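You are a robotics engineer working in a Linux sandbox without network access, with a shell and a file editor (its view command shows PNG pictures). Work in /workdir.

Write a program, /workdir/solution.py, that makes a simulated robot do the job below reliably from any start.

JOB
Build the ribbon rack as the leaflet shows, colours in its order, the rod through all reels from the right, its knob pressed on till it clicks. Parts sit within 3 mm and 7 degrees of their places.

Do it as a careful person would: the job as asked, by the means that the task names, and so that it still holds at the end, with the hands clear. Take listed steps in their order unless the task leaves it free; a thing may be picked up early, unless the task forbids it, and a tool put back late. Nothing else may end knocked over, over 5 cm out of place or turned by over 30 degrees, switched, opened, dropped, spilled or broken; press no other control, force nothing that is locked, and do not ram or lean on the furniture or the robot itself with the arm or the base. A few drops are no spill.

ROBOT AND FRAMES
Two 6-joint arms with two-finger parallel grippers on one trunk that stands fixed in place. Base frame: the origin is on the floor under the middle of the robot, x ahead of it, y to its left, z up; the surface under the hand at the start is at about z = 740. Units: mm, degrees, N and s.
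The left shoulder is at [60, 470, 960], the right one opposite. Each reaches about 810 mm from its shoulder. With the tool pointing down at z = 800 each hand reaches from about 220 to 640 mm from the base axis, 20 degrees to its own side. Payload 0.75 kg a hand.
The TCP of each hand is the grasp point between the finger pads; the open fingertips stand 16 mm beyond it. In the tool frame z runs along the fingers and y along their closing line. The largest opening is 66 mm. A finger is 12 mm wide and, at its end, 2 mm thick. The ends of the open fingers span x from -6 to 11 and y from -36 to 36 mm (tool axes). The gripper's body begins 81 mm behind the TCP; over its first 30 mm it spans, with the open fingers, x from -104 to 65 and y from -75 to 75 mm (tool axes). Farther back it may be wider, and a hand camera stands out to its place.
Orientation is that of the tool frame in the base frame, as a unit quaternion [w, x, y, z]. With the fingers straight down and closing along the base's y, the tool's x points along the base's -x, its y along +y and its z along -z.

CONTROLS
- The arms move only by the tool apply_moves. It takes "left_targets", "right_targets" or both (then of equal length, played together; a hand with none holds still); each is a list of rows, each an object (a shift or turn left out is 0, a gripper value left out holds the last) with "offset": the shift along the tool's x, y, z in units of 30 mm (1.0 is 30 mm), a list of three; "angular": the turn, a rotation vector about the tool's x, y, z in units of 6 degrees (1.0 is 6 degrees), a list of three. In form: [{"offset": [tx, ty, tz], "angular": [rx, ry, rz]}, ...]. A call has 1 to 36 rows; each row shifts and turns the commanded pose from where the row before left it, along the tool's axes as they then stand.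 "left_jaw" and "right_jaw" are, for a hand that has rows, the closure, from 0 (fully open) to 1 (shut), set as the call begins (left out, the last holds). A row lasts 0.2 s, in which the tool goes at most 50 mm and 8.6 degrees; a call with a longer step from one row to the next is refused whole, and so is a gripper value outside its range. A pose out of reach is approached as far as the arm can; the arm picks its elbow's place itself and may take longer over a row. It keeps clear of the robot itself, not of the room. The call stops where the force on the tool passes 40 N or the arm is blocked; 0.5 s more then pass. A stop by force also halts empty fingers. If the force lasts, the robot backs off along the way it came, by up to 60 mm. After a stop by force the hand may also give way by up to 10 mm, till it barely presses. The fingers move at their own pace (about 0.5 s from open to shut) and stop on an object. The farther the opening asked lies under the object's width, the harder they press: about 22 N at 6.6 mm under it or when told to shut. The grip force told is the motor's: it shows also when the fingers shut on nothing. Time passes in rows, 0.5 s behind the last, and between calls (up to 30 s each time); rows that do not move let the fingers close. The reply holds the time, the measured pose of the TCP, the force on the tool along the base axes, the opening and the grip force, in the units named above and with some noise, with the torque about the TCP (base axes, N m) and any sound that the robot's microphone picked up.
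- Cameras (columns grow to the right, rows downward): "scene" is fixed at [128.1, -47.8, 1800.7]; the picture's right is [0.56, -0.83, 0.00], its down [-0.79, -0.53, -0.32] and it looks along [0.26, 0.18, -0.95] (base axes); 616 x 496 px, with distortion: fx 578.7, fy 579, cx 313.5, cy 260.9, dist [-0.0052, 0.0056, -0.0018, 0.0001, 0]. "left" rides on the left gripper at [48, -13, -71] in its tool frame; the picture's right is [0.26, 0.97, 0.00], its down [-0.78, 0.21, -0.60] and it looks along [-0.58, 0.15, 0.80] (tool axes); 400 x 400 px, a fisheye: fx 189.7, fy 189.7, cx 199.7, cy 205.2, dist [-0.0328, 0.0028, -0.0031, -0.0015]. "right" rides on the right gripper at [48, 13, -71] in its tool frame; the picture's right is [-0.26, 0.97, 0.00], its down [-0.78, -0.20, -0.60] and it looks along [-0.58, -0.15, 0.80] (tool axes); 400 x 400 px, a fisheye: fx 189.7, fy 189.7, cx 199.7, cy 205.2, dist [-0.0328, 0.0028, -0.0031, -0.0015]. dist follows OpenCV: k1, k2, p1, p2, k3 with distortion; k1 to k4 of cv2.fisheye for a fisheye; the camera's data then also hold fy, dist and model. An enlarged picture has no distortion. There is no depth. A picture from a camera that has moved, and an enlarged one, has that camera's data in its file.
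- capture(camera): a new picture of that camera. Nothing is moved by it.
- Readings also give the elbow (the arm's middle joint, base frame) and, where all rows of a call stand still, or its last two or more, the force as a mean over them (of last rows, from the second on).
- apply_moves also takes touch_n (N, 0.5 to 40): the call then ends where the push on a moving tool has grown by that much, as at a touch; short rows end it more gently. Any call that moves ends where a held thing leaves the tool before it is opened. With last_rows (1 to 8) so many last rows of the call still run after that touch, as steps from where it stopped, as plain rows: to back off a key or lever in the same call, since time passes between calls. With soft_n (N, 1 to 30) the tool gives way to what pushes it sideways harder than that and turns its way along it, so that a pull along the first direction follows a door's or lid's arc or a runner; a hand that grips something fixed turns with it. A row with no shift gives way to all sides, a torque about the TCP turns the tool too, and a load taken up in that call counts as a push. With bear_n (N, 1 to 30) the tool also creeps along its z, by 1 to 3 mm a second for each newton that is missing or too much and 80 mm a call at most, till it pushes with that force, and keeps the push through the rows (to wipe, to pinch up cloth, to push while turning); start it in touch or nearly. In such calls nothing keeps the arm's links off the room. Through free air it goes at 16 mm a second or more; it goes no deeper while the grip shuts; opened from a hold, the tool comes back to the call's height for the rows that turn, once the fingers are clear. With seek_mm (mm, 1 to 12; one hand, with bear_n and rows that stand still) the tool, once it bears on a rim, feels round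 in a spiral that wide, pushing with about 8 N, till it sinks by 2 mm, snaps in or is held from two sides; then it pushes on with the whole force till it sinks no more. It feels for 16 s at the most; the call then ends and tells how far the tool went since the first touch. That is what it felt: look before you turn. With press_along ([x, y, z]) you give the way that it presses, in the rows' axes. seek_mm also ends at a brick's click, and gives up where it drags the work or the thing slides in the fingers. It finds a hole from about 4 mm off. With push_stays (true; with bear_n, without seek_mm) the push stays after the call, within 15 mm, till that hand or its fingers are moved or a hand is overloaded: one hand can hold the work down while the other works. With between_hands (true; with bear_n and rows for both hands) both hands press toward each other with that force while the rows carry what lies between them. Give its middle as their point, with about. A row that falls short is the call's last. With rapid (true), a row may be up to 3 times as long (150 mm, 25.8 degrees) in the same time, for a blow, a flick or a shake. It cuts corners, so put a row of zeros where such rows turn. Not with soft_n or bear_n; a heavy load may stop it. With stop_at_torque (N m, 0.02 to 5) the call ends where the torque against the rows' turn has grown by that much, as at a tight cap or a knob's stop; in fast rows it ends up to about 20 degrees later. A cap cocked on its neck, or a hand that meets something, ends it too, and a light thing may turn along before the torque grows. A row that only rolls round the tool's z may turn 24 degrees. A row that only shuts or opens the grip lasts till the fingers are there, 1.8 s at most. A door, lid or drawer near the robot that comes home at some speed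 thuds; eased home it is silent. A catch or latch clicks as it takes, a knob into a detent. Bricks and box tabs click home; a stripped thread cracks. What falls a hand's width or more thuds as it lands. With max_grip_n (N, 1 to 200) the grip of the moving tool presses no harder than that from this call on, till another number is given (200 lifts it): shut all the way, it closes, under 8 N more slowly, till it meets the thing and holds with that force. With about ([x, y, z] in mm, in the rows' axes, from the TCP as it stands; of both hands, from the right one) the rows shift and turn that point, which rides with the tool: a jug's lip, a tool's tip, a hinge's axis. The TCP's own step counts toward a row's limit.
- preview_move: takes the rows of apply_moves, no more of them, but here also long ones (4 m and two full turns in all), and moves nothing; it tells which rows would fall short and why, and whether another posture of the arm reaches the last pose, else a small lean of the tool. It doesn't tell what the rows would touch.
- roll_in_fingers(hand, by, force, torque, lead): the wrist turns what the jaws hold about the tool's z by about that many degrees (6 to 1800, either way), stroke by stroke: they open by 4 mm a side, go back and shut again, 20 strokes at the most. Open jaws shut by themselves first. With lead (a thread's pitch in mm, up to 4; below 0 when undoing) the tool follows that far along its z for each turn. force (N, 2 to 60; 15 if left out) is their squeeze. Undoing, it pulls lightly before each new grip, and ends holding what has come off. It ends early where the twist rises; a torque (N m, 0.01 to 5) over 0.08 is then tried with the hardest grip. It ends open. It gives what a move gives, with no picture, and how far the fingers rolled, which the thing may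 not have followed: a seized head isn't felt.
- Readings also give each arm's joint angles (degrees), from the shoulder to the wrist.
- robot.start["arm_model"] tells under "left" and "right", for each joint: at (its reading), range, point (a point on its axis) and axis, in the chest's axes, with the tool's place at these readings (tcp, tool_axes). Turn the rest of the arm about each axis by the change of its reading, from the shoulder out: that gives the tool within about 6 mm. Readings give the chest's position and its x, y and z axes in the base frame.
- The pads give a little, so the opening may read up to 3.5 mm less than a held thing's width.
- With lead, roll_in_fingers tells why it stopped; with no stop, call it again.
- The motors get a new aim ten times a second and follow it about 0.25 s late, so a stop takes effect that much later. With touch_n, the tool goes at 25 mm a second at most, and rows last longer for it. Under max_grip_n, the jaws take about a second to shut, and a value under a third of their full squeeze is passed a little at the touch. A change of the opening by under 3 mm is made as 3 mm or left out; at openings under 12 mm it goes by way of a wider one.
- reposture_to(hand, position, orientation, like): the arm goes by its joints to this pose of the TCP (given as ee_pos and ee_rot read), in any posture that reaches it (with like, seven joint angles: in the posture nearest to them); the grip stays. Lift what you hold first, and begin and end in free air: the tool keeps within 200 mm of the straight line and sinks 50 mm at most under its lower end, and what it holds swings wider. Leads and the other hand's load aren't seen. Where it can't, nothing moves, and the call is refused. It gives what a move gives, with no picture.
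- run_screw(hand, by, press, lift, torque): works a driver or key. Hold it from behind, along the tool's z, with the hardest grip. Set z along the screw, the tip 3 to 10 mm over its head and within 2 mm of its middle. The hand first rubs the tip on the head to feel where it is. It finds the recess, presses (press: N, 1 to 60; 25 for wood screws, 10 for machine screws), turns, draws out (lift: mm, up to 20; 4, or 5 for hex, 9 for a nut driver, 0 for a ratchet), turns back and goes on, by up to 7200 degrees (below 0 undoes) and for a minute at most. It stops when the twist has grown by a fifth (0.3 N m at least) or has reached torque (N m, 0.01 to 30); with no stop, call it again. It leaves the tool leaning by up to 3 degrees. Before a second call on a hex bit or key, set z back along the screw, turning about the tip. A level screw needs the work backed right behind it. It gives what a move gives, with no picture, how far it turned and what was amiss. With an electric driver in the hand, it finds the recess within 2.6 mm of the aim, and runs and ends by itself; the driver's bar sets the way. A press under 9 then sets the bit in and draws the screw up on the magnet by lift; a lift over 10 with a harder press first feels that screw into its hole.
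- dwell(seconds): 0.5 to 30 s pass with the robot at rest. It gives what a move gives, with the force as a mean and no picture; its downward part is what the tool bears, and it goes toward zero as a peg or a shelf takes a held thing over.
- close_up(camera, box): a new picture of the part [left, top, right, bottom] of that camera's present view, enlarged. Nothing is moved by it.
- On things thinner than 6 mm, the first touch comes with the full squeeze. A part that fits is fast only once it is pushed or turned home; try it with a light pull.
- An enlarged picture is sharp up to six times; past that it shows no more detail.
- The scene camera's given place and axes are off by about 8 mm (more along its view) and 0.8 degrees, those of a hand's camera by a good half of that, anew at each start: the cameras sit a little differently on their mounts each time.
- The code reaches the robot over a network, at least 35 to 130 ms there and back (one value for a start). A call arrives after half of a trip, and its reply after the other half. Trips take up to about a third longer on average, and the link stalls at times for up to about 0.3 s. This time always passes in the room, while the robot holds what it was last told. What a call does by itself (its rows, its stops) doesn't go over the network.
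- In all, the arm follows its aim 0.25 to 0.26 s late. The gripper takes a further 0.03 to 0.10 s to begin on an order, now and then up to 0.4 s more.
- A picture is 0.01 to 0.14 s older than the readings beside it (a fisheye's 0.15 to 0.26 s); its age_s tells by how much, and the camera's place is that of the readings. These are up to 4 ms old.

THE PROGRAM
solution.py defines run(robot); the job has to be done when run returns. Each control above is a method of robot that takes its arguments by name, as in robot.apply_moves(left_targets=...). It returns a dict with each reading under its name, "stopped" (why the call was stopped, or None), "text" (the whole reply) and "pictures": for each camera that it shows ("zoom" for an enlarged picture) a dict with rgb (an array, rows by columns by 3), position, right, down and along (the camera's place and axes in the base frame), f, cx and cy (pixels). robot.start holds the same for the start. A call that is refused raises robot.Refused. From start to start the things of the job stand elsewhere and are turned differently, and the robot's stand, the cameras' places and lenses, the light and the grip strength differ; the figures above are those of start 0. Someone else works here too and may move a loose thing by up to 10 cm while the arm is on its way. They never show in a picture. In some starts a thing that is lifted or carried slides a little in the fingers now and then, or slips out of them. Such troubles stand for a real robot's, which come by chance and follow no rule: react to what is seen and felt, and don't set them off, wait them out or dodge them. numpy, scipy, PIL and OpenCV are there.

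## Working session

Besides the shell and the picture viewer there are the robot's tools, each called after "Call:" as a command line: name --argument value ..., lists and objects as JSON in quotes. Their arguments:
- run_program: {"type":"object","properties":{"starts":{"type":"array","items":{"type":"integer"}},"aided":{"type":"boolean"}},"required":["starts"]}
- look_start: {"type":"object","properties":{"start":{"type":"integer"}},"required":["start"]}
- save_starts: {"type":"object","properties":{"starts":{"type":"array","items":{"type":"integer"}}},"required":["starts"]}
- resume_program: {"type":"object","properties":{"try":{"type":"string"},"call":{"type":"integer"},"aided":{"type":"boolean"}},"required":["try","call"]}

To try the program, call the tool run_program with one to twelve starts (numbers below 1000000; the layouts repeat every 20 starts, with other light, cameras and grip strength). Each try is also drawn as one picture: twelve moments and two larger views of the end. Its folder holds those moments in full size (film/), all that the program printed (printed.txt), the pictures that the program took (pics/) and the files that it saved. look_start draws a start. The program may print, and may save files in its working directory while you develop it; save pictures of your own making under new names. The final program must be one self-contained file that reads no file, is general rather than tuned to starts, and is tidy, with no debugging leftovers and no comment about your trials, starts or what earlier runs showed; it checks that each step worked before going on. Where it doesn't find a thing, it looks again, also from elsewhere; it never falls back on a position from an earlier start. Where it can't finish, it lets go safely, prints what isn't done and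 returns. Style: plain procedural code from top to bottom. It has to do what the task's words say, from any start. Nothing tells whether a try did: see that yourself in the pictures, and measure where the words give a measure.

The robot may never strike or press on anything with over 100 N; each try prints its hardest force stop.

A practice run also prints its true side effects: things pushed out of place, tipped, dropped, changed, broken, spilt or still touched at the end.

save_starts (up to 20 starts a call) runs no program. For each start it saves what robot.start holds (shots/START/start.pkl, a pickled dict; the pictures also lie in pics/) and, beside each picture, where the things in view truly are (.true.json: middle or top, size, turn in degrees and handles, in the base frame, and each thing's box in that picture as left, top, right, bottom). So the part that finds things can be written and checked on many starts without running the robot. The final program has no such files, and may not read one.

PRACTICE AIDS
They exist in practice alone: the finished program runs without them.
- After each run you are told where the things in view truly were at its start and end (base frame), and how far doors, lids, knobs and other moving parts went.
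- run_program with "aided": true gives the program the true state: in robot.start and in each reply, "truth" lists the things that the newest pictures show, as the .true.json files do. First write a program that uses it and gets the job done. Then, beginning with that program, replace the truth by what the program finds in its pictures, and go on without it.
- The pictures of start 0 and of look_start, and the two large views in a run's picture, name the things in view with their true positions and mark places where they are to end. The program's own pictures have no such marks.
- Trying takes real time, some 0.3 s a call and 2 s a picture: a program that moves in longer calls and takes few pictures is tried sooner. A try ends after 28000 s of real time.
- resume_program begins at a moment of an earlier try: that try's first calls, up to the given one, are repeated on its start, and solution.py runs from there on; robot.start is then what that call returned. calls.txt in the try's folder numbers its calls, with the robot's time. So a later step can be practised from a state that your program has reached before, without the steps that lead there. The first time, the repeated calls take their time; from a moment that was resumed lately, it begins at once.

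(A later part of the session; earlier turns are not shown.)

View /workdir/dev/v.png

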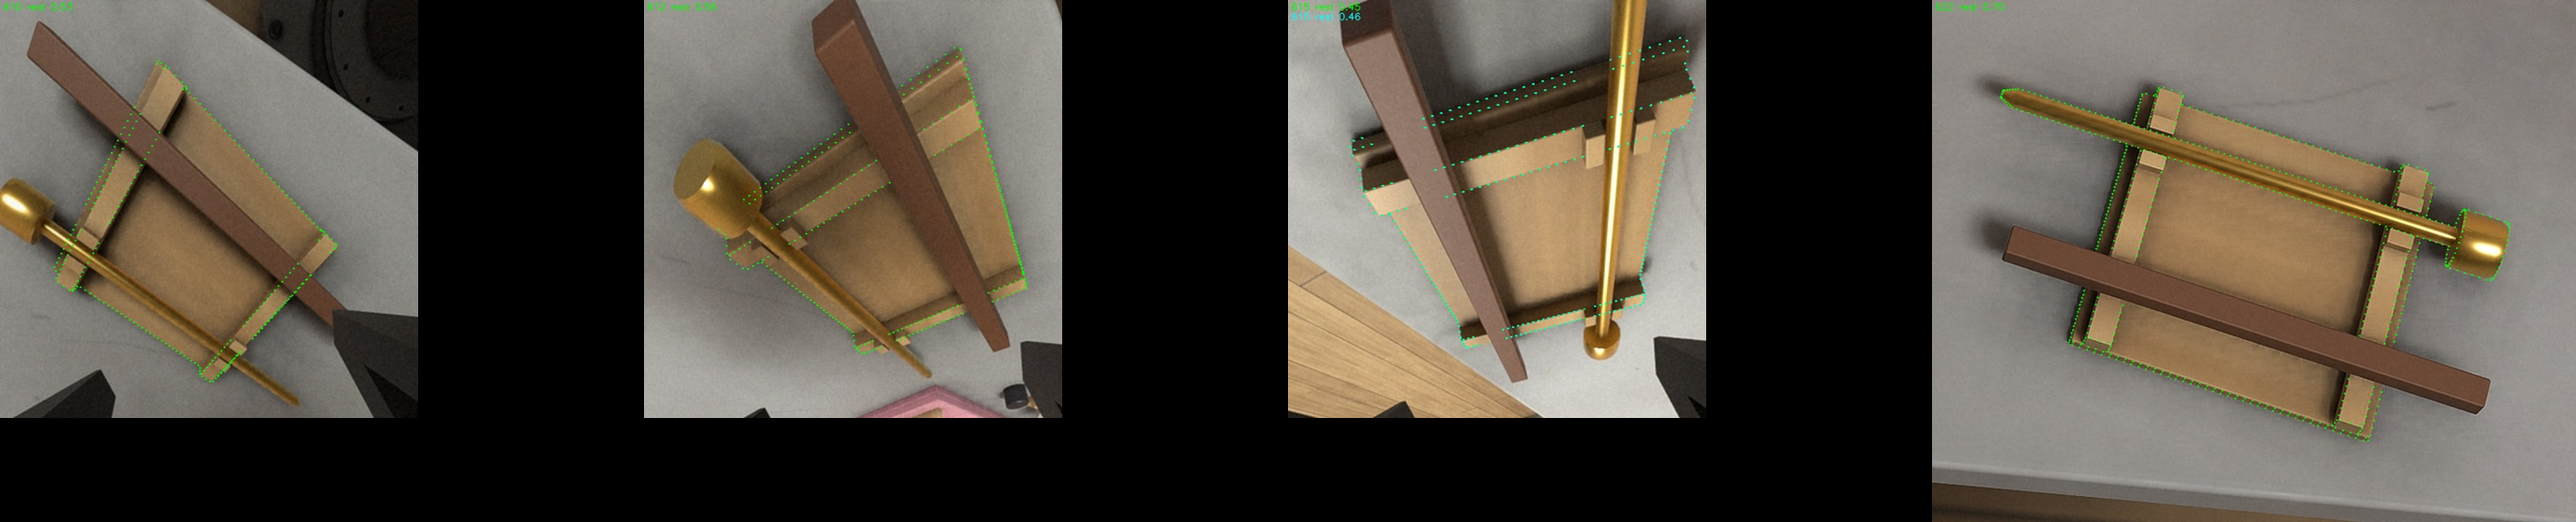

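```bash
cd /workdir/dev; wc -l src/*.py; cat src/grip.py
```

```text
   202 src/belief.py
   190 src/debug.py
   407 src/find.py
   173 src/fit.py
   125 src/geo.py
   229 src/grip.py
   174 src/handle.py
    77 src/main.py
   221 src/move.py
   176 src/parts.py
    87 src/room.py
   110 src/shape.py
   137 src/site.py
   375 src/steps.py
    23 src/truth.py
    38 src/x10.py
    75 src/x3.py
    71 src/x4.py
    16 src/x5.py
    23 src/x6.py
    24 src/x7.py
    13 src/x8.py
    12 src/x9.py
    67 src/x_collect.py
    57 src/x_collect2.py
    26 src/x_head.py
  3128 total


# ---------------------------------------------------------------- gripping
# A grip is the tool's pose in the frame of a thing. A span is the thing's thickness between the
# fingers, and how far they open to take it.

SPANS = {"base": (42, 58), "end": (9, 25), "divider": (4, 20), "reel": (55, 66), "rod": (24, 42), "knob": (24, 44),
         "bar": (12, 25)}
EDGEWISE = {"end": (7.5, 14.5), "divider": (60, 66)}
SHAFT = (8, 22)
GRIP_SLIP = spread_of([0.8, 0.2, 0.8], [0.6, 2.5, 0.6])
ROLLS = [turn(EX, a) for a in range(0, 360, 10)]
FLIPS = [shift(), turn(EZ, 180)]
SYMMETRY = {"end": [shift()], "divider": FLIPS, "rod": ROLLS, "knob": ROLLS,
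            "reel": [F @ R for F in FLIPS for R in ROLLS], "bar": [F @ R for F in FLIPS for R in ROLLS[::9]]}


def tool_turn(yaw, tilt):
    """The tool pointing down and then tipped towards yaw; the camera is on the side it is tipped away from."""
    return turn(EZ, yaw) @ turn(EY, 180 - tilt)


def grip_at(point, yaw, tilt):
    return shift(*point) @ tool_turn(yaw, tilt) @ shift(*-PINCH)


def span(name, grip):
    kind = kind_of(name)
    if kind == "rod" and apply(grip, PINCH)[0] < -12:
        return SHAFT
    return EDGEWISE[kind] if kind in EDGEWISE and abs(grip[0, 1]) < 0.7 else SPANS[kind]


def above(T, mm):
    """A tool pose backed off from what lies between its fingers, as nearly upwards as they allow."""
    up = EZ - T[2, 1] * T[:3, 1]
    return pose(mm * unit(up - (1 - np.linalg.norm(up)) * T[:3, 2])) @ T


def lost(w, name):
    """Notes that a thing has to be looked for, and returns the trouble to raise."""
    forget(w, name)
    w["lost"].append(name)
    return Trouble("the %s is not where it was" % name)


def look(w, hand, points, names, margin=0.08):
    """Takes a picture of some points and tells which of the things named it shows."""
    view = snap(w, hand, points, margin)
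    return [observe(w, hand, view, name) for name in names]


def expect(w, hand, points, names, margin=0.08):
    """Takes a picture that has to show the last thing named; the first, which bears the others, may have slid.
    Else the first that it lacks is lost."""
    view = snap(w, hand, points, margin)
    for least in (0.35, 0.45):
        seen = [observe(w, hand, view, name, least) for name in names]
        if seen[-1]:
            return view
        jostle(w, names[0], 6, 2)
    raise lost(w, names[seen.index(False)])


def blocking(w, hand, T):
    """The share of the table that an arm hides from the scene camera."""
    joints = np.vstack([chain(hand, joints_for(hand, T)[0])[1][1:4], T[:3, 3]])
    eye = where(w, "scene camera")[:3, 3]
    arm, rays = np.linspace(joints[:-1], joints[1:], 6).reshape(-1, 3) - eye, WORKTOP[::37] - eye
    return np.mean(np.linalg.norm(np.cross(rays[:, None], arm), axis=2).min(axis=1) < 75 * np.linalg.norm(rays, axis=1))


def park(w, hand):
    """Takes a hand out of the way, unless it holds the rod."""
    outer, inner = (shift(x, y * SIDE[hand], 1060) @ tool_turn(yaw * SIDE[hand], 0) for x, y, yaw in ((215, 530, 20), (110, 270, -70)))
    goal = inner if blocking(w, hand, inner) < blocking(w, hand, outer) - 0.12 else outer
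    if held(w, hand) != "rod" and np.linalg.norm((where(w, hand) - goal)[:3, 3]) > 60:
        travel(w, hand, goal, None if held(w, hand) else 66)


def stand_clear(w):
    for hand in SIDE:
        park(w, hand)


def viewpoints(w, hand, point, distance=125, also=()):
    """Free tool poses from which a hand's camera sees a point, the plainest postures first."""
    others = in_the_way(w, hand) + list(also)
    poses = [shift(*point) @ tool_turn(yaw, tilt) @ shift(-15, 0, -distance)
             for yaw in range(-180, 180, 20) for tilt in (-20, 0, 20, 40)]
    poses = [T for T in poses if min(room_at(hand, T), room_at(hand, raised(T, 30))) > 8 and gap(load_of(w, hand, T, 66), others) >= 30]
    return sorted(poses, key=lambda T: np.abs(joints_for(hand, T)[0] - [0, 0, 0, 0, 1.2, 0])[3:].sum())


def watch(w, hand, point, direction, also=(), distances=(135, 170)):
    """Takes a hand's camera to where it sees a point most nearly along a direction."""
    poses = [T for distance in distances for T in viewpoints(w, hand, point, distance, also)]
    if not poses:
        raise Trouble("the %s hand has no place to look from" % hand)
    travel(w, hand, max(poses, key=lambda T: unit(point - apply(T, w["mount"][hand][:3, 3])) @ unit(direction)), 66)


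def calibrate(w, hand):
    """Learns a hand's errors from its own fingers and from a large thing seen in several postures."""
    for name in ("base", "stand", "rest", "cradle"):
        poses, used = viewpoints(w, hand, where(w, name)[:3, 3] + 15 * EZ) if name in w["things"] else [], []
        if len(poses) > 5:
            break
    else:
        raise Trouble("the %s hand has nothing to take its bearings from" % hand)
    fingers = False
    for _ in range(4):
        wrists = [joints_for(hand, T)[0][3:] * [1.5, 2, 0.7] for T in poses]
        k = int(np.argmax([min((np.linalg.norm(q - u) for u in used), default=0) for q in wrists]))
        travel(w, hand, poses[k], 66, margin=30)
        used.append(wrists[k])
        tips = apply(where(w, hand), box_corners((0, 10), (-36, 36), (-15, 16)))
        fingers = fingers or observe(w, hand, snap(w, hand, tips, 0.08), hand, 0.62 - 0.06 * len(used))
        expect(w, hand, corners_of(w, name), [name], 0.12)
    if not fingers:
        raise Trouble("the %s camera does not show the fingers" % hand)
    w["calibrated"].append(hand)


def ready(w, hand):
    """Gets the other hand out of the way. Tells whether this hand's errors were learnt before; if not, learns them."""
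    park(w, other_hand(hand))
    if hand in w["calibrated"]:
        return True
    calibrate(w, hand)
    return False


def firm(w, hand, thickness):
    return max(1.0, thickness - 6) < opening(w, hand) < thickness + 4


def check_grip(w, hand):
    name = held(w, hand)
    if name and not firm(w, hand, span(name, inv(w["value"][name]))[0]):
        hang(w, name, None, where(w, name), spread_of(5, 5))
        lost(w, name)
        raise Trouble("the %s has slipped out of the fingers" % name)


def slip_of(w, name):
    """How a thing may shift between the fingers, in the thing's own frame."""
    A = seen_from(shift(*-PINCH) @ w["value"][name])
    return A @ GRIP_SLIP @ A.T


def see_held(w, camera, view, name):
    """Finds how a thing now sits in the fingers."""
    for size, least in ((0.5, 0.35 if kind_of(name) == "divider" else 0.45), (8, 0.35), (40, 0.4)):
        loosen(w, name, size * slip_of(w, name))
        if observe(w, camera, view, name, least):
            return
    raise Trouble("the camera does not show the %s in the fingers" % name)


def grasp(w, hand, name, grip, limits=(1.5, 1.2, 1.5), twin=np.eye(4)):
    """Closes a hand on a thing. The twin is the turn, one that leaves the thing looking the same,
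    in whose frame the grip is given."""
    thickness, width = span(name, grip)
    names = [w["parent"][name], name] if w["parent"][name] else [name]

    def goal():
        T = where(w, name) @ twin @ grip
        return raised(T, max(0, -over_table(gripper(T, width)[:4])))

    planned = gap(gripper(goal(), width), standing(w, (name,)), 2)
    travel(w, hand, above(goal(), 45), width)
    expect(w, hand, corners_of(w, name), names, 0.2)
    if gap(gripper(goal(), width), standing(w, (name,))) < planned - 3:
        raise Trouble("the %s needs another grip where it is now" % name)
    move(w, hand, [above(goal(), mm) for mm in (33, 0)])
    if miss(w, hand, goal(), PINCH)[0][2] < -6:
        raise lost(w, name)
    expect(w, hand, corners_of(w, name), names, 0.2)
    if not settle(w, hand, goal(), where(w, hand), limits):
        relax(w, [hand])
    set_jaw(w, hand, 0)
    if not firm(w, hand, thickness):
        raise lost(w, name)
    hang(w, name, hand, between(w, hand, name) @ twin, spread_of(0.5, 0.5))


def release(w, hand, T=None):
    """Lets a thing go, on the table at the pose T or else in the rack."""
    name = held(w, hand)
    width = span(name, inv(w["value"][name]))[1]
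    if T is None:
        hang(w, name, "base", between(w, "base", name), spread_of(1.5, 1.5))
    else:
        leave_at(w, name, T, 4, 3)
    set_jaw(w, hand, width)


def jostle(w, name, mm=1.0, degrees=0.6):
    """Allows for a thing having slid on the table."""
    loosen(w, name, upright_spread(where(w, name), mm, 0.02, 0.01, degrees))


def carrying(w, hand, T):
    """The tool pose at which the thing in a hand has the pose T."""
    return T @ inv(w["value"][held(w, hand)])


def leeway(hand, T):
    """How many mm a hand has to spare at a pose: in its reach, and before it or its sight meets the robot itself."""
    room = room_at(hand, T)
    return room if room < 0 else min(room, 3 * gap(gripper(T, 42), ROBOT, 20) - 30, 15 + gap([(SIGHT, T)], ROBOT, 15))


def ease(hand, T, width, others):
    """How well a hand gets to a pose among other things: 23 at best, below 0 where it is cramped."""
    if T[2, 2] > -0.45:
        return -1000.0
    room = min(room_at(hand, T), room_at(hand, above(T, 45)))
    if room < 0:
        return room - 100
    bodies = gripper(T, width)
    return min(room / 2, 8) + 3 * min(gap(bodies, others, 5), over_table(bodies[:4]) + 2, over_table(bodies[4:]) - 1) - 2 * abs(T[2, 1])


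def easiest(hand, name, T, grip, others):
    """The ease of a grip on a thing at the pose T, and the twin that gives it."""
    width = span(name, grip)[1]
    return max(((ease(hand, T @ S @ grip, width, others), S) for S in SYMMETRY[kind_of(name)]), key=lambda option: option[0])
```

```bash
cd /workdir/dev; cat src/handle.py
```

```text
# ---------------------------------------------------------------- shifting loose parts about

GRIPS = {"end": [grip_at((0, 0, 66), 90, tilt) for tilt in (22, 28, 34, 16, 40, 46, 51)],
         "divider": [grip_at((0, 0, 62), 90, tilt) for tilt in (22, 28, 34, 16, 40, 46)],
         "reel": [grip_at((0, 0, 1), 0, tilt) for tilt in (8, 14, 0, -8)],
         "reel 0": [grip_at((3, 0, 1), 0, tilt) for tilt in (-5, 0, 5, 10)],
         "reel 4": [grip_at((-3, 0, 1), 0, tilt) for tilt in (15, 20, 10)],
         "rod": [grip_at((9, 0, 0), 180, tilt) for tilt in (25, 15, 35)],
         "knob": [turn(EY, -90) @ grip_at((0, 0, 2), 0, tilt) for tilt in (42, 38, 34, 55, 62)],
         "bar": [grip_at((0, 0, 2.5), 0, tilt) for tilt in (15, 25, 5, 35)]}
DRAG_PRESS = 13


def fitting_grips(w, name):
    """The hand that fits a part, and the grips that it can do that with, the best first.
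    A plate is left to the right hand only where the left one is cramped at its slot."""
    grips, seat = GRIPS.get(name) or GRIPS[kind_of(name)], where(w, "base") @ SEAT[name]
    if kind_of(name) in EDGEWISE:
        return max(SIDE, key=lambda hand: min(5, max(leeway(hand, seat @ grip) for grip in grips))), grips
    return "right" if name in ("rod", "bar") else "left", grips


def any_grips(kind):
    """All the ways to hold a part: plates by the rim, or edgewise with the fingertips level with their far face."""
    if kind in EDGEWISE:
        centre, half = BODIES[kind]["centre"], BODIES[kind]["half"]
        rim = [shift(*centre + (half - 14) * turn(EX, a)[:3, 2]) @ turn(EX, a) @ grip_at((0, 0, 0), yaw, 0)
               for a in range(0, 360, 15) for yaw in (90, -90)]
        y, z = (-42.25, 72.3) if kind == "end" else (0, 44)
        return rim + [grip_at((side * (half[0] - 7.4 * np.cos(np.radians(tilt - 45))), y, z), 90 - 90 * way * side, way * tilt)
                      for tilt in (45, 52, 38, 70, 90) for side in (1, -1) for way in (1, -1)]
    tilts = sorted(np.arange(-180, 180, 7.5) if kind in ("reel", "knob") else (-30, -10, 10, 30), key=lambda tilt: abs(tilt - 15))
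    return [grip_at((x, 0, 0), yaw, tilt) @ shift(z=-2.5 * (kind == "bar"))
            for x in {"rod": (-45, 9, -80, -120), "bar": (0, 35, 70)}.get(kind, [0]) for tilt in tilts for yaw in (0, 180)]


def open_spots(w, name, others):
    """Spots of the table, and how good each is for a part: roomy, near, and in easy reach of either hand,
    of both, of the left and of the right."""
    spots = WORKTOP[np.all(WORKTOP[:, :2] % 20 == 0, axis=1) & (map_at(w["table"], WORKTOP) > 20)]
    left, right = (ARM_REACH - np.linalg.norm(spots + HAND * EZ - SHOULDER[hand], axis=1) for hand in SIDE)
    reach = np.array([np.maximum(left, right), np.minimum(left, right), left, right])
    room = np.array([gap([(BODIES["knob"], pose(spot))], others, 70) for spot in spots])
    return spots, np.minimum(room, np.maximum(2 * reach, reach)) - 0.06 * np.linalg.norm(spots - middle_of(w, name), axis=1)


def free_places(w, name, others):
    """Poses in which a part can lie on the best spots of the table."""
    spots, merits = open_spots(w, name, others)
    body, free, chosen = body_of(name), np.ones(len(spots), bool), []
    for merit in np.tile(merits, (5, 1)):
        chosen.append(np.argmax(np.where(free, merit, -np.inf)))
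        free &= np.linalg.norm(spots - spots[chosen[-1]], axis=1) > 55
    places = [raised(pose(spots[k]) @ lie, -apply(lie, body["skin"])[:, 2].min())
              for k in sorted(chosen, key=lambda k: -merits[0, k]) for lie in stable_lies(kind_of(name), 30)]
    return [T for T in places if map_at(w["table"], apply(T, body["skin"])).min() > 0 and gap([(body, T)], others, 15) > 12]


def plan_shift(w, name, others, handy):
    """The first of the fewest moves, each a grip and a place, after which a part lies handy."""
    holder, places = w["parent"][name], free_places(w, name, others)
    holds = [(hand, grip) for grip in any_grips(kind_of(name)) for hand in SIDE if held(w, hand) in (None, name)]
    if holder in SIDE:
        queue = [(holder, inv(w["value"][name]), None, None)]
    else:
        around = standing(w, (name,))
        options = [(*easiest(hand, name, where(w, name), grip, around), hand, grip) for hand, grip in holds]
        queue = [(hand, grip, twin, None) for score, twin, hand, grip in sorted(options, key=lambda o: -round(o[0] / 3)) if score > 0]
    for hand, grip, twin, first in queue:
        width = span(name, grip)[1]
        reached = [ease(hand, T @ grip, width, others) > 12 for T in places]
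        for T in (T for T, ok in zip(places, reached) if ok):
            move_on = first or (hand, grip, twin, T)
            if handy(T):
                return move_on
            usable = [ease(h, T @ g, span(name, g)[1], others) > 12 for h, g in holds]
            queue += [(*hold, None, move_on) for hold, ok in zip(holds, usable) if ok]
            holds = [hold for hold, ok in zip(holds, usable) if not ok]
        places = [T for T, ok in zip(places, reached) if not ok]
    return None


def drag_way(w, name, others):
    """The shifts by which a part gets round other things to where it can be gripped, or else to the best spot.
    They go on beyond it by as much as the soft arm trails."""
    T, around = where(w, name), standing(w, (name,))
    spots, merits = open_spots(w, name, others)
    ways = np.vstack([np.zeros(3), (spots - middle_of(w, name)) * [1, 1, 0]])
    room = np.array([gap([(body_of(name), pose(way + 4 * EZ) @ T)], around, 12) for way in ways])
    steps = np.linalg.norm(ways[:, None] - ways, axis=2)
    steps *= (steps < np.maximum(30, 10 + np.sort(steps)[:, 1:2])) * (room > min(room[0] - 1.5, 2)) * (4 - room / 4)
    cost, before = dijkstra(steps, indices=0, return_predecessors=True)
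    reached = [k for k in np.argsort(cost) if np.isfinite(cost[k]) and np.linalg.norm(ways[k]) > 25]
    grips = [(hand, T @ grip, span(name, grip)[1]) for hand in SIDE for grip in any_grips(kind_of(name))]
    handy = (k for k in reached if any(ease(hand, pose(ways[k]) @ U, width, others) > 11 for hand, U, width in grips))
    way = [next(handy, max(reached, key=lambda k: merits[0, k - 1], default=0))]
    while way[0]:
        way.insert(0, before[way[0]])
    way = ways[way]
    return np.vstack([way] + [way[-1] + mm * unit(way[-1] - way[-2]) for mm in (12, 24) if len(way) > 1])


def plan_drag(w, name, others):
    """A hand, its pose with the closed fingertips on top of a part, and as much of the way as it can go."""
    body, around = body_of(name), standing(w, (name,))
    rates = body["planes"][:, :3] @ where(w, name)[2, :3]
    top = middle_of(w, name) + EZ * np.min(-(body["planes"] @ [*body["centre"], 1])[rates > 0.01] / rates[rates > 0.01])
    touches = [shift(*top + 5.2 * np.sin(np.radians(tilt)) * EZ) @ tool_turn(yaw, tilt) @ shift(-PINCH[0], 0, -16)
               for tilt in (0, 20, 35, 48, 60) for yaw in range(-180, 180, 20)]
    way = drag_way(w, name, others)[:16]

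    def passable(hand, T):
        return ease(hand, T, 0, around) > 10 and room_at(hand, raised(T, -DRAG_PRESS)) > 0

    plans = [(hand, U, list(takewhile(lambda step: passable(hand, pose(step) @ U), way)))
             for U in touches for hand in SIDE if not held(w, hand)]
    plan = max(plans, key=lambda plan: len(plan[2]))
    if len(plan[2]) < 2:
        raise lost(w, name)
    return plan


def drag(w, name, others):
    """Draws a part that no hand can grip towards open table. It has to be looked for afterwards."""
    hand, touch, way = plan_drag(w, name, others)
    touch = inv(where(w, name)) @ touch
    ready(w, hand)
    travel(w, hand, above(where(w, name) @ touch, 45), 30)
    expect(w, hand, corners_of(w, name), [name], 0.2)
    move(w, hand, [raised(where(w, name) @ touch, 12)], 40, 0)
    settle(w, hand, raised(where(w, name) @ touch, 12), shift(), (2, 2, 3), degrees=3)
    pressed, trouble = raised(where(w, name) @ touch, -DRAG_PRESS), lost(w, name)
    move(w, hand, [pose(step) @ pressed for step in way], 30)
    raise trouble


def put_down(w, hand, T):
    name = held(w, hand)
    travel(w, hand, raised(carrying(w, hand, T), 25))
    check_grip(w, hand)
    see_held(w, hand, snap(w, hand, corners_of(w, name), 0.1), name)
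    move(w, hand, [raised(carrying(w, hand, T), 7)], 30)
    settle(w, hand, raised(carrying(w, hand, T), 7), shift(), (4, 4, 3), degrees=1)
    move(w, hand, [raised(carrying(w, hand, T), -1.5)], 20)
    release(w, hand, T)
    move(w, hand, [above(where(w, hand), 45)])
    expect(w, hand, corners_of(w, name), [name], 0.15)


def lay_aside(w, hand):
    """Puts what a hand holds on the best spot that it gets to, and lets it go as low as it can."""
    name, others = held(w, hand), standing(w)
    if name:
        width, places = span(name, inv(w["value"][name]))[1], free_places(w, name, others)
        places = [raised(T, mm) for mm in (0, 4, 8, 16) for T in places]
        put_down(w, hand, max(places, key=lambda T: min(12, ease(hand, carrying(w, hand, T), width, others))))


def shift_part(w, name, taken=()):
    """Puts a part down elsewhere or another way up, or drags it, on its way to lying handy for the hand that fits it."""
    fitter, grips = fitting_grips(w, name)
    others = standing(w, (name,)) + list(taken)
    plan = plan_shift(w, name, others, lambda T: any(easiest(fitter, name, T, grip, others)[0] > 15 for grip in grips))
    if not plan and w["parent"][name] in SIDE:
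        lay_aside(w, w["parent"][name])
        raise lost(w, name)
    hand, grip, twin, T = plan or drag(w, name, others)
    if held(w, hand) != name:
        ready(w, hand)
        grasp(w, hand, name, grip, (1.5, 0.8, 0.8), twin)
        move(w, hand, [raised(where(w, hand), 30)], 40)
    put_down(w, hand, T)
```

```bash
cd /workdir/dev; cat src/steps.py src/main.py
```

```text
# ---------------------------------------------------------------- putting the parts in

def in_rack(w, hand, T):
    """The tool pose at which the part in a hand has the pose T in the rack."""
    return carrying(w, hand, where(w, "base") @ T)


def take(w, name, goals, limits=(1.5, 1.2, 1.5)):
    """Lifts a part with the grip that suits it best where it lies and in one of its poses in the rack.
    A part that lies awkwardly is turned first. Returns the hand."""
    hand, grips = fitting_grips(w, name)
    if held(w, hand) == name and min(np.linalg.norm(six(w["value"][name] @ grip) * np.repeat([1, 40], 3)) for grip in grips) < 20:
        return hand
    for _ in range(4):
        if w["parent"][name] not in SIDE:
            ready(w, hand)
            others, options = standing(w, (name,)), []
            for k, grip in enumerate(grips):
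                taking, twin = easiest(hand, name, where(w, name), grip, others)
                placing = max(min(ease(hand, T, span(name, grip)[1], others), 8 + leeway(hand, T))
                              for T in where(w, "base") @ np.array(goals) @ grip)
                if taking > (-10 if w["parent"][name] else 2):
                    options.append((min(taking, placing) - 0.05 * k, grip, twin))
            if options:
                _, grip, twin = max(options, key=lambda option: option[0])
                anchor(w, hand)
                grasp(w, hand, name, grip, limits, twin)
                move(w, hand, [raised(where(w, hand), 30)], 40)
                check_grip(w, hand)
                return hand
        shift_part(w, name)
    raise Trouble("the %s hand cannot get at the %s" % (hand, name))


def rolled(w, hand, seat, approach):
    """The seat of the round part in a hand, rolled so that the hand comes from above, as far as it
    has room there and where it approaches from."""
    def worth(T):
        _, back, down = (T @ inv(w["value"][held(w, hand)]))[:3, 2] * [1, 1, -1]
        room = min(leeway(hand, in_rack(w, hand, U)) for U in (T, shift(*approach) @ T))
        return min(room, 15) - 20 * abs(np.arctan2(back, down))

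    return max((seat @ turn(EX, a) for a in range(-180, 180, 4)), key=worth)


def see_work(w, hand, corners, names=(), camera=None):
    """Looks at a part of the rack, and at how the part in the hand stands to it."""
    check_grip(w, hand)
    name, camera = held(w, hand), camera or hand
    view = expect(w, camera, apply(where(w, "base"), corners), ["base"], 0.06)
    see_held(w, camera, view, name)
    for other in names:
        observe(w, camera, view, other)


def line_up(w, hand, T, point, limits, degrees=1.2):
    """Brings a point of the part in a hand to where it is when the part has the pose T in the rack."""
    return settle(w, hand, in_rack(w, hand, T), where(w, "base"), limits, apply(w["value"][held(w, hand)], point), degrees)


def check_seat(w, hand, name, spread, corners):
    """Looks at a part that was let go, and returns how it stands to its seat."""
    jostle(w, "base")
    hang(w, name, "base", w["value"][name], spread)
    expect(w, hand, apply(where(w, "base"), corners), ["base", name])
    return inv(SEAT[name]) @ w["value"][name]


def seat_plate(w, name):
    """Sets an end or a divider in its slot: the front corner goes in first and finds the slot's end.
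    It is aimed a little short, since a soft arm that meets the rim slides outwards."""
    seat = SEAT[name]
    half, lean = (46, 4) if kind_of(name) == "end" else (30, 6)
    corner, foot = -half * EY, np.array([-half * EY, half * EY])
    region = box_corners(seat[0, 3] + np.array([-45, 45]), (-58, 50), (0, 75))

    def leaning(back, depth, degrees=lean):
        return seat @ shift(0, back - half, BASE_TOP - SLOT_FLOOR - depth) @ turn(EX, degrees) @ shift(y=half)

    hand = take(w, name, [leaning(0, 8, 2)], (2, 1, 2))
    travel(w, hand, in_rack(w, hand, leaning(5, -30)))
    for push, short in ((1.5, 0.3), (3.5, 0.8), (5.5, 1.3), (2.5, 0.3)):
        aside = shift(-short * SIDE[hand])
        see_work(w, hand, region)
        move(w, hand, [in_rack(w, hand, aside @ leaning(5, -6))], 40)
        see_work(w, hand, region)
        line_up(w, hand, aside @ leaning(5, -5), corner, (0.6, 1.5, 3))
        way = [in_rack(w, hand, T) for T in (
            aside @ leaning(5, 5), leaning(-push, 5.5), leaning(0.5 - push, 8, 0), leaning(0.75 - push / 2, 11.5, 0))]
        move(w, hand, way, 20)
        if miss(w, hand, way[-1], PINCH)[0][2] > -2:
            break
        jostle(w, "base")
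        loosen(w, name, 3 * slip_of(w, name))
        see_work(w, hand, region)
        if apply(between(w, "base", name), foot)[:, 2].max() < SLOT_FLOOR + 4.5:
            break
        move(w, hand, [raised(where(w, hand), 25)], 40)
    else:
        raise Trouble("the %s does not go into its slot" % name)
    release(w, hand)
    move(w, hand, [raised(where(w, hand), 40), drawn_in(hand, where(w, "base") @ shift(20 * SIDE[hand], 0, 45) @ between(w, "base", hand))])
    w["value"][name] = seat
    off = check_seat(w, hand, name, spread_of([0.3, 0.7, 2], [3, 1.5, 0.4]), region)
    if apply(off, foot)[:, 2].max() > 2.5:
        raise Trouble("the %s is not down in its slot" % name)


def seat_reel(w, name):
    """Lowers a reel, held across its width, between its two plates."""
    seat, x = SEAT[name], SEAT[name][0, 3]
    plates = [n for n in SEAT if kind_of(n) in ("end", "divider") and abs(SEAT[n][0, 3] - x) < 20]
    region = box_corners((x - 45, x + 45), (-58, 58), (0, 110))
    hand = take(w, name, [seat @ turn(EX, a) for a in range(-20, 21, 10)], (1.5, 1, 1.5))
    seat = rolled(w, hand, seat, (0, 0, 85))
    travel(w, hand, in_rack(w, hand, raised(seat, 85)))
    for _ in range(4):
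        see_work(w, hand, region, plates)
        move(w, hand, [in_rack(w, hand, raised(seat, 70))], 40)
        see_work(w, hand, region, plates)
        faces = [apply(w["value"][n], [body_of(n)["half"][0] * np.sign(x - SEAT[n][0, 3]), 0, 73])[0] for n in plates]
        midway = shift(np.mean(faces) - x) @ seat
        line_up(w, hand, raised(midway, 69), -29 * seat[2, :3], (0.6, 2, 4))
        move(w, hand, [in_rack(w, hand, raised(midway, 50))], 25)
        see_work(w, hand, region)
        if between(w, "base", name)[2, 3] < REEL_Z + 55:
            break
        move(w, hand, [raised(where(w, hand), 22)], 40)
    else:
        raise Trouble("the %s does not go between its plates" % name)
    move(w, hand, [in_rack(w, hand, raised(seat, 25))], 30)
    move(w, hand, [in_rack(w, hand, raised(seat, -0.5))], 30)
    release(w, hand)
    move(w, hand, [where(w, hand) @ shift(z=-15), lifted(hand, where(w, hand) @ shift(z=-15), 45)])
    w["value"][name] = SEAT[name]
    off = check_seat(w, hand, name, spread_of([1, 1.5, 2], [0.01, 1.5, 1.5]), region)
    if np.any(np.array([abs(off[0, 3]), abs(off[1, 3]), off[2, 3]]) > (4, 3, 3)):
        raise Trouble("the %s does not sit on its ribs" % name)


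def rattle(w):
    """Allows for the rack having been touched: the ends lean in their slots, and the base slides."""
    jostle(w, "base")
    for name in ("end 0", "end 1"):
        loosen(w, name, spread_of([0.2, 0.2, 0.1], [0.05, 2, 0.1]))


ROD_TIP = -ROD_LENGTH * EX


def rod_tip(w):
    return apply(between(w, "base", "rod"), ROD_TIP)


def threaded(w):
    """Whether the rod is in the rack or through it."""
    x, y, z = apply(between(w, "base", "rod"), np.outer([1, 0.5, 0], ROD_TIP)).T
    return -125 < x[0] < 92 and x[2] - x[0] > 0.9 * ROD_LENGTH and np.hypot(y - ROD_Y, z - ROD_Z).min() < 14


def hold_rod(w):
    """Takes hold of the head of the rod, which is in the rack."""
    if held(w, "right") != "rod":
        ready(w, "right")
        grip = GRIPS["rod"][0]
        grasp(w, "right", "rod", grip, twin=easiest("right", "rod", where(w, "rod"), grip, standing(w, ("rod",)))[1])


def leave_rod(w):
    """Lets go of the rod, which then lies straight in its holes."""
    release(w, "right")
    hang(w, "rod", "base", shift(w["value"]["rod"][0, 3], ROD_Y, ROD_Z), spread_of([1.5, 0.6, 0.6], [0.01, 0.3, 0.3]))
    move(w, "right", [where(w, "right") @ shift(z=-30)])


def pull_rod(w):
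    """Draws the rod straight out of the rack."""
    hold_rod(w)
    move(w, "right", [carrying(w, "right", where(w, "rod") @ shift(112 - rod_tip(w)[0]))], 25)
    jostle(w, "base", 6, 2)


def draw_rod(w, mm):
    """Moves the rod, which is in the rack, to the right."""
    base = where(w, "base")
    settle(w, "right", pose(mm * base[:3, 0]) @ where(w, "right"), base, (0.5, 3, 3), degrees=3, tries=5)


def thread_rod(w, name):
    """Holds the rod by its head and feeds it through the rack from the right, a bay at a time."""
    hand = "right"
    if threaded(w):
        pull_rod(w)
    take(w, name, [SEAT[name] @ turn(EX, a) for a in (0, 15, -15)])
    seat = rolled(w, hand, SEAT[name], (215, 0, 10))

    def tip_at(x, dy=0.0, dz=0.0):
        return shift(x + ROD_LENGTH - seat[0, 3], dy, dz) @ seat

    def see_tip():
        rattle(w)
        see_work(w, hand, box_corners((0, rod_tip(w)[0] + 150), (-58, 58), (0, 84)), ["end 1"], "left")

    def feed(x, dy, dz):
        move(w, hand, [in_rack(w, hand, tip_at(x, dy, dz))], 20)
        see_tip()
        return rod_tip(w)[0] < x + 6

    travel(w, hand, in_rack(w, hand, tip_at(115, 0, 10)))
    base = where(w, "base")
    mouth, entering = apply(base, (95, ROD_Y, ROD_Z)), gripper(in_rack(w, hand, tip_at(65)), 42)
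    watch(w, "left", mouth, base[:3, :3] @ [-0.3, -0.1, -1], entering)
    see_tip()
    move(w, hand, [in_rack(w, hand, tip_at(93))], 30)
    see_tip()
    watch(w, "left", mouth, base[:3, :3] @ [-0.3, 1, -0.5], entering)
    for dy, dz in ((0, 0), (0, -2), (0, 2.5), (2.5, -1), (-2.5, -1), (0, -4)):
        see_tip()
        line_up(w, hand, tip_at(91, dy, dz), ROD_TIP, (3, 1, 1), 0.8)
        if feed(72, dy, dz) and feed(57, 0, min(dz, 0) - 0.5):
            break
        move(w, hand, [in_rack(w, hand, tip_at(93))], 30)
    else:
        raise Trouble("the rod does not find the first hole")
    watch(w, "left", apply(base, (-95, ROD_Y, ROD_Z)), base[:3, :3] @ [0.3, 1, -0.7])
    expect(w, "left", corners_of(w, "base"), ["base"])
    drift = np.zeros(2)
    for x in (31, 0, -31, -62, -100):
        for aside in ((0, 0.5), (0, 2.5), (2, 1), (-2, 1), (0, -2)):
            move(w, hand, [in_rack(w, hand, tip_at(x, *(aside - drift)))], 20)
            jostle(w, "base", 3, 1)
            expect(w, "left", corners_of(w, "base"), ["base"])
            if rod_tip(w)[0] < x + 7:
                drift += 0.7 * ((between(w, "base", name) - seat)[1:3, 3] - aside)
                break
            move(w, hand, [in_rack(w, hand, tip_at(rod_tip(w)[0] + 10))], 20)
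        else:
            raise Trouble("the rod does not get through")
    for _ in range(4):
        rattle(w)
        check_grip(w, hand)
        loosen(w, name, spread_of([2.5, 0.4, 0.4], 0.2))
        seen = look(w, "left", apply(where(w, "base"), box_corners((-110, -30), (-58, 58), (0, 84))), ["base", "end 0", name])
        short = (between(w, "base", name) - seat)[0, 3] if seen[-1] else 4
        if short < 1.5:
            return
        draw_rod(w, -0.5 - short)
    raise Trouble("the rod is not home")


STIFFNESS = np.array([1.35, 4.3, 4.1, 1.15, 2.1, 0.2])
MOST_LEAD = np.radians(7.1)


def squeeze(w, pushes, bias):
    """One step of pressing: each hand is kept at a pose and leads it by as much as its force takes.
    Tells whether the arms could press harder."""
    aims, spare = {}, True
    for hand, (goal, force) in pushes.items():
        q = reading_for(w, hand, goal)
        T, points, axes = chain(hand, q)
        lead = np.radians(np.cross(axes, apply(T, PINCH) - points) @ force / 1000 / STIFFNESS)
        bias[hand] = bias[hand] + 0.5 * (q - w["joints"][hand])
        share = min(1, MOST_LEAD / np.abs(lead + bias[hand] + q - w["joints"][hand]).max())
        aims[hand] = [q + lead_of(hand, q)[0] + share * lead + bias[hand]] * 3
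        spare = spare and share > 0.85
    try:
        command(w, aims)
    except Trouble:
        return False
    return spare


def press_knob(w, name):
    """Sets the knob on the rod's tip and presses it home against the right hand, which holds the rod's head."""
    hand = "left"
    region = box_corners((-130, -30), (-58, 58), (0, 84))
    if w["parent"][name] == "base":
        return
    if held(w, "right") == "rod" and between(w, "base", name)[0, 3] > 80:
        leave_rod(w)
    take(w, name, [SEAT[name] @ R for R in ROLLS])
    hold_rod(w)
    seat = rolled(w, hand, SEAT[name], (-35, 0, 15))
    travel(w, hand, in_rack(w, hand, shift(-35, 0, 15) @ seat))
    for x in (-26, -19):
        see_work(w, hand, region, ["end 0", "rod"])
        move(w, hand, [in_rack(w, hand, shift(x) @ seat)], 30)
    see_work(w, hand, region, ["end 0", "rod"])
    line_up(w, hand, shift(-19) @ seat, 10 * EX, (2.5, 0.9, 0.9))
    move(w, hand, [in_rack(w, hand, shift(-2) @ seat)], 15)
    rattle(w)
    see_work(w, hand, region, ["end 0"])
    axis, holding = where(w, "base")[:3, 0], where(w, "right")
    bias, w["clicked"] = {h: np.zeros(6) for h in SIDE}, False
    for force in range(2, 29, 2):
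        along = between(w, "base", name)[0, 3] - seat[0, 3]
        pushes = {hand: (in_rack(w, hand, shift(along) @ seat), force * axis), "right": (holding, -force * axis)}
        if not squeeze(w, pushes, bias) or w["clicked"]:
            break
    if w["clicked"]:
        hang(w, name, "base", SEAT[name], spread_of(1, 1))
    relax(w, SIDE)
    if held(w, hand):
        raise Trouble("the knob does not click home")
    set_jaw(w, hand, SPANS[name][1])
    move(w, hand, [where(w, hand) @ shift(z=-30)])


def offsets_along_rod(w):
    """Looks how far the knob and each of the reels are to the right of their places."""
    jostle(w, "base", 2, 0.7)
    rattle(w)
    for name in REELS:
        hang(w, name, "base", SEAT[name], spread_of([2, 0.7, 0.7], [0.01, 1.5, 1.5]))
    hang(w, "knob", "base", raised(SEAT["knob"], -0.5), spread_of([3, 0.4, 0.4], [0.01, 0.5, 0.5]))
    region = apply(where(w, "base"), box_corners((-110, 100), (-58, 58), (0, 84)))
    if not all(look(w, "left", region, ["base", "end 0", "knob", "end 1"] + REELS)[:3]):
        raise Trouble("the camera does not show the knob on the rack")
    return np.array([(between(w, "base", name) - SEAT[name])[0, 3] for name in ["knob"] + REELS])


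def centre_rod(w):
    """The rod drags the reels and tips the plates. It is run to the left stop, where all lie the same
    way, and then drawn back to the middle."""
    hold_rod(w)
    base = where(w, "base")
    watch(w, "left", apply(base, (-30, ROD_Y, ROD_Z)), base[:3, :3] @ [0.1, 1, -1.5])
    draw_rod(w, min(-0.6, -2.8 - offsets_along_rod(w)[0]))
    for _ in range(4):
        off = offsets_along_rod(w).mean()
        if abs(off) < 0.7:
            break
        draw_rod(w, -0.9 * off)
    leave_rod(w)
    if abs(offsets_along_rod(w).mean()) > 1.6:
        raise Trouble("the rod does not rest in the middle")


def lay_bar(w, name):
    """Lays the guide bar in the notches of the two ends."""
    hand = "right"
    region = box_corners((-100, 100), (-58, 20), (0, 100))
    seats = [SEAT[name] @ F for F in FLIPS]

    def see_bar():
        for camera in ("right", "left"):
            see_work(w, hand, region, ["end 0", "end 1"], camera)

    take(w, name, seats, (3, 1.2, 1.5))
    seat = max(seats, key=lambda T: room_at(hand, in_rack(w, hand, T)))
    travel(w, hand, in_rack(w, hand, raised(seat, 35)))
    base = where(w, "base")
    watch(w, "left", apply(base, (-70, NOTCH_Y, 75)), base[:3, :3] @ [0.2, 1, -0.6], gripper(in_rack(w, hand, seat), 25), (170, 200))
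    for _ in range(4):
        see_bar()
        move(w, hand, [in_rack(w, hand, raised(seat, 18))], 30)
        see_bar()
        line_up(w, hand, raised(seat, 18), np.zeros(3), (0.8, 0.7, 3), 0.8)
        move(w, hand, [in_rack(w, hand, raised(seat, 2))], 20)
        see_bar()
        if apply(between(w, "base", name), [80 * EX, -80 * EX])[:, 2].max() < seat[2, 3] + 7:
            break
        move(w, hand, [raised(where(w, hand), 25)], 40)
    else:
        raise Trouble("the bar does not go into its notches")
    line_up(w, hand, shift(-0.5, 0, 0.5) @ seat, np.zeros(3), (0.6, 3, 1.5), 3)
    release(w, hand)
    move(w, hand, [lifted(hand, where(w, hand), 50)])
    w["value"][name] = seat
    off = check_seat(w, "left", name, spread_of([2, 1, 2], [1, 1, 0.5]), region)
    if abs(off[0, 3] + 0.4) > 2 or apply(off, [80 * EX, -80 * EX])[:, 2].max() > 3:
        raise Trouble("the bar does not lie in its place")


# ---------------------------------------------------------------- the job

def back_off(w, hand):
    """Frees a hand from whatever it was doing when a step failed."""
    anchor(w, hand)
    check_grip(w, hand)
    name = held(w, hand)
    if name == "base":
        release(w, hand, where(w, name))
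        lost(w, name)
    elif name == "rod" and threaded(w):
        if rod_tip(w)[0] > -88:
            pull_rod(w)
        else:
            leave_rod(w)
    elif name == "knob" and np.linalg.norm((between(w, "base", name) - SEAT[name])[:3, 3]) < 20:
        move(w, hand, [carrying(w, hand, where(w, name) @ shift(-22))], 20)
    if where(w, hand)[2, 3] < TABLE + 140:
        goal = drawn_in(hand, above(where(w, hand), 50))
        move(w, hand, [goal if room_at(hand, goal) > 0 else lifted(hand, where(w, hand), 50)], 40,
             None if held(w, hand) else opening(w, hand) + 10)


def regroup(w, afresh):
    """Backs both hands off and finds what is lost. To begin afresh, what they hold is put down and looked at anew.
    A base that is still empty may be put right again."""
    for hand in SIDE:
        back_off(w, hand)
    for hand, name in ((hand, held(w, hand)) for hand in SIDE):
        if name and afresh:
            lay_aside(w, hand)
            lost(w, name)
    while w["lost"]:
        find(w, w["lost"][0])
        w["lost"].pop(0)
    if "table" in w and "base" not in w["parent"].values():
        lay_base(w)


STEPS = ([("finding the parts", survey), ("laying the base", lay_base)]
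         + [("setting in the " + name, seat_plate, name) for name in ("end 1", "end 0", *("divider %d" % k for k in range(4)))]
         + [("setting in the " + name, seat_reel, name) for name in REELS]
         + [("threading the rod", thread_rod, "rod"), ("pressing the knob on", press_knob, "knob"),
            ("centring the rod", centre_rod), ("laying the bar", lay_bar, "bar"), ("taking the hands away", stand_clear)])


def carry_out(w, what, step, *names):
    """Does a step, and begins it again after a trouble. Tells whether it got done."""
    for attempt in range(12):
        try:
            if attempt or not w["aim"]:
                regroup(w, afresh=attempt % 4 == 3)
            step(w, *names)
            return True
        except (Trouble, w["robot"].Refused) as trouble:
            print("Trouble while %s: %s" % (what, trouble))
            if w["vain searches"] > 2:
                break
    return False


def run(robot):
    w, steps = new_world(robot), list(STEPS)
    while steps and carry_out(w, *steps[0]):
        steps.pop(0)
    if not steps:
        print("The rack is built.")
        return
    for hand in SIDE:
        for action in (back_off, lay_aside, park):
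            try:
                action(w, hand)
            except (Trouble, robot.Refused) as trouble:
                print("Trouble while letting go:", trouble)
    print("Not done: " + ", ".join(step[0] for step in steps) + ".")
```

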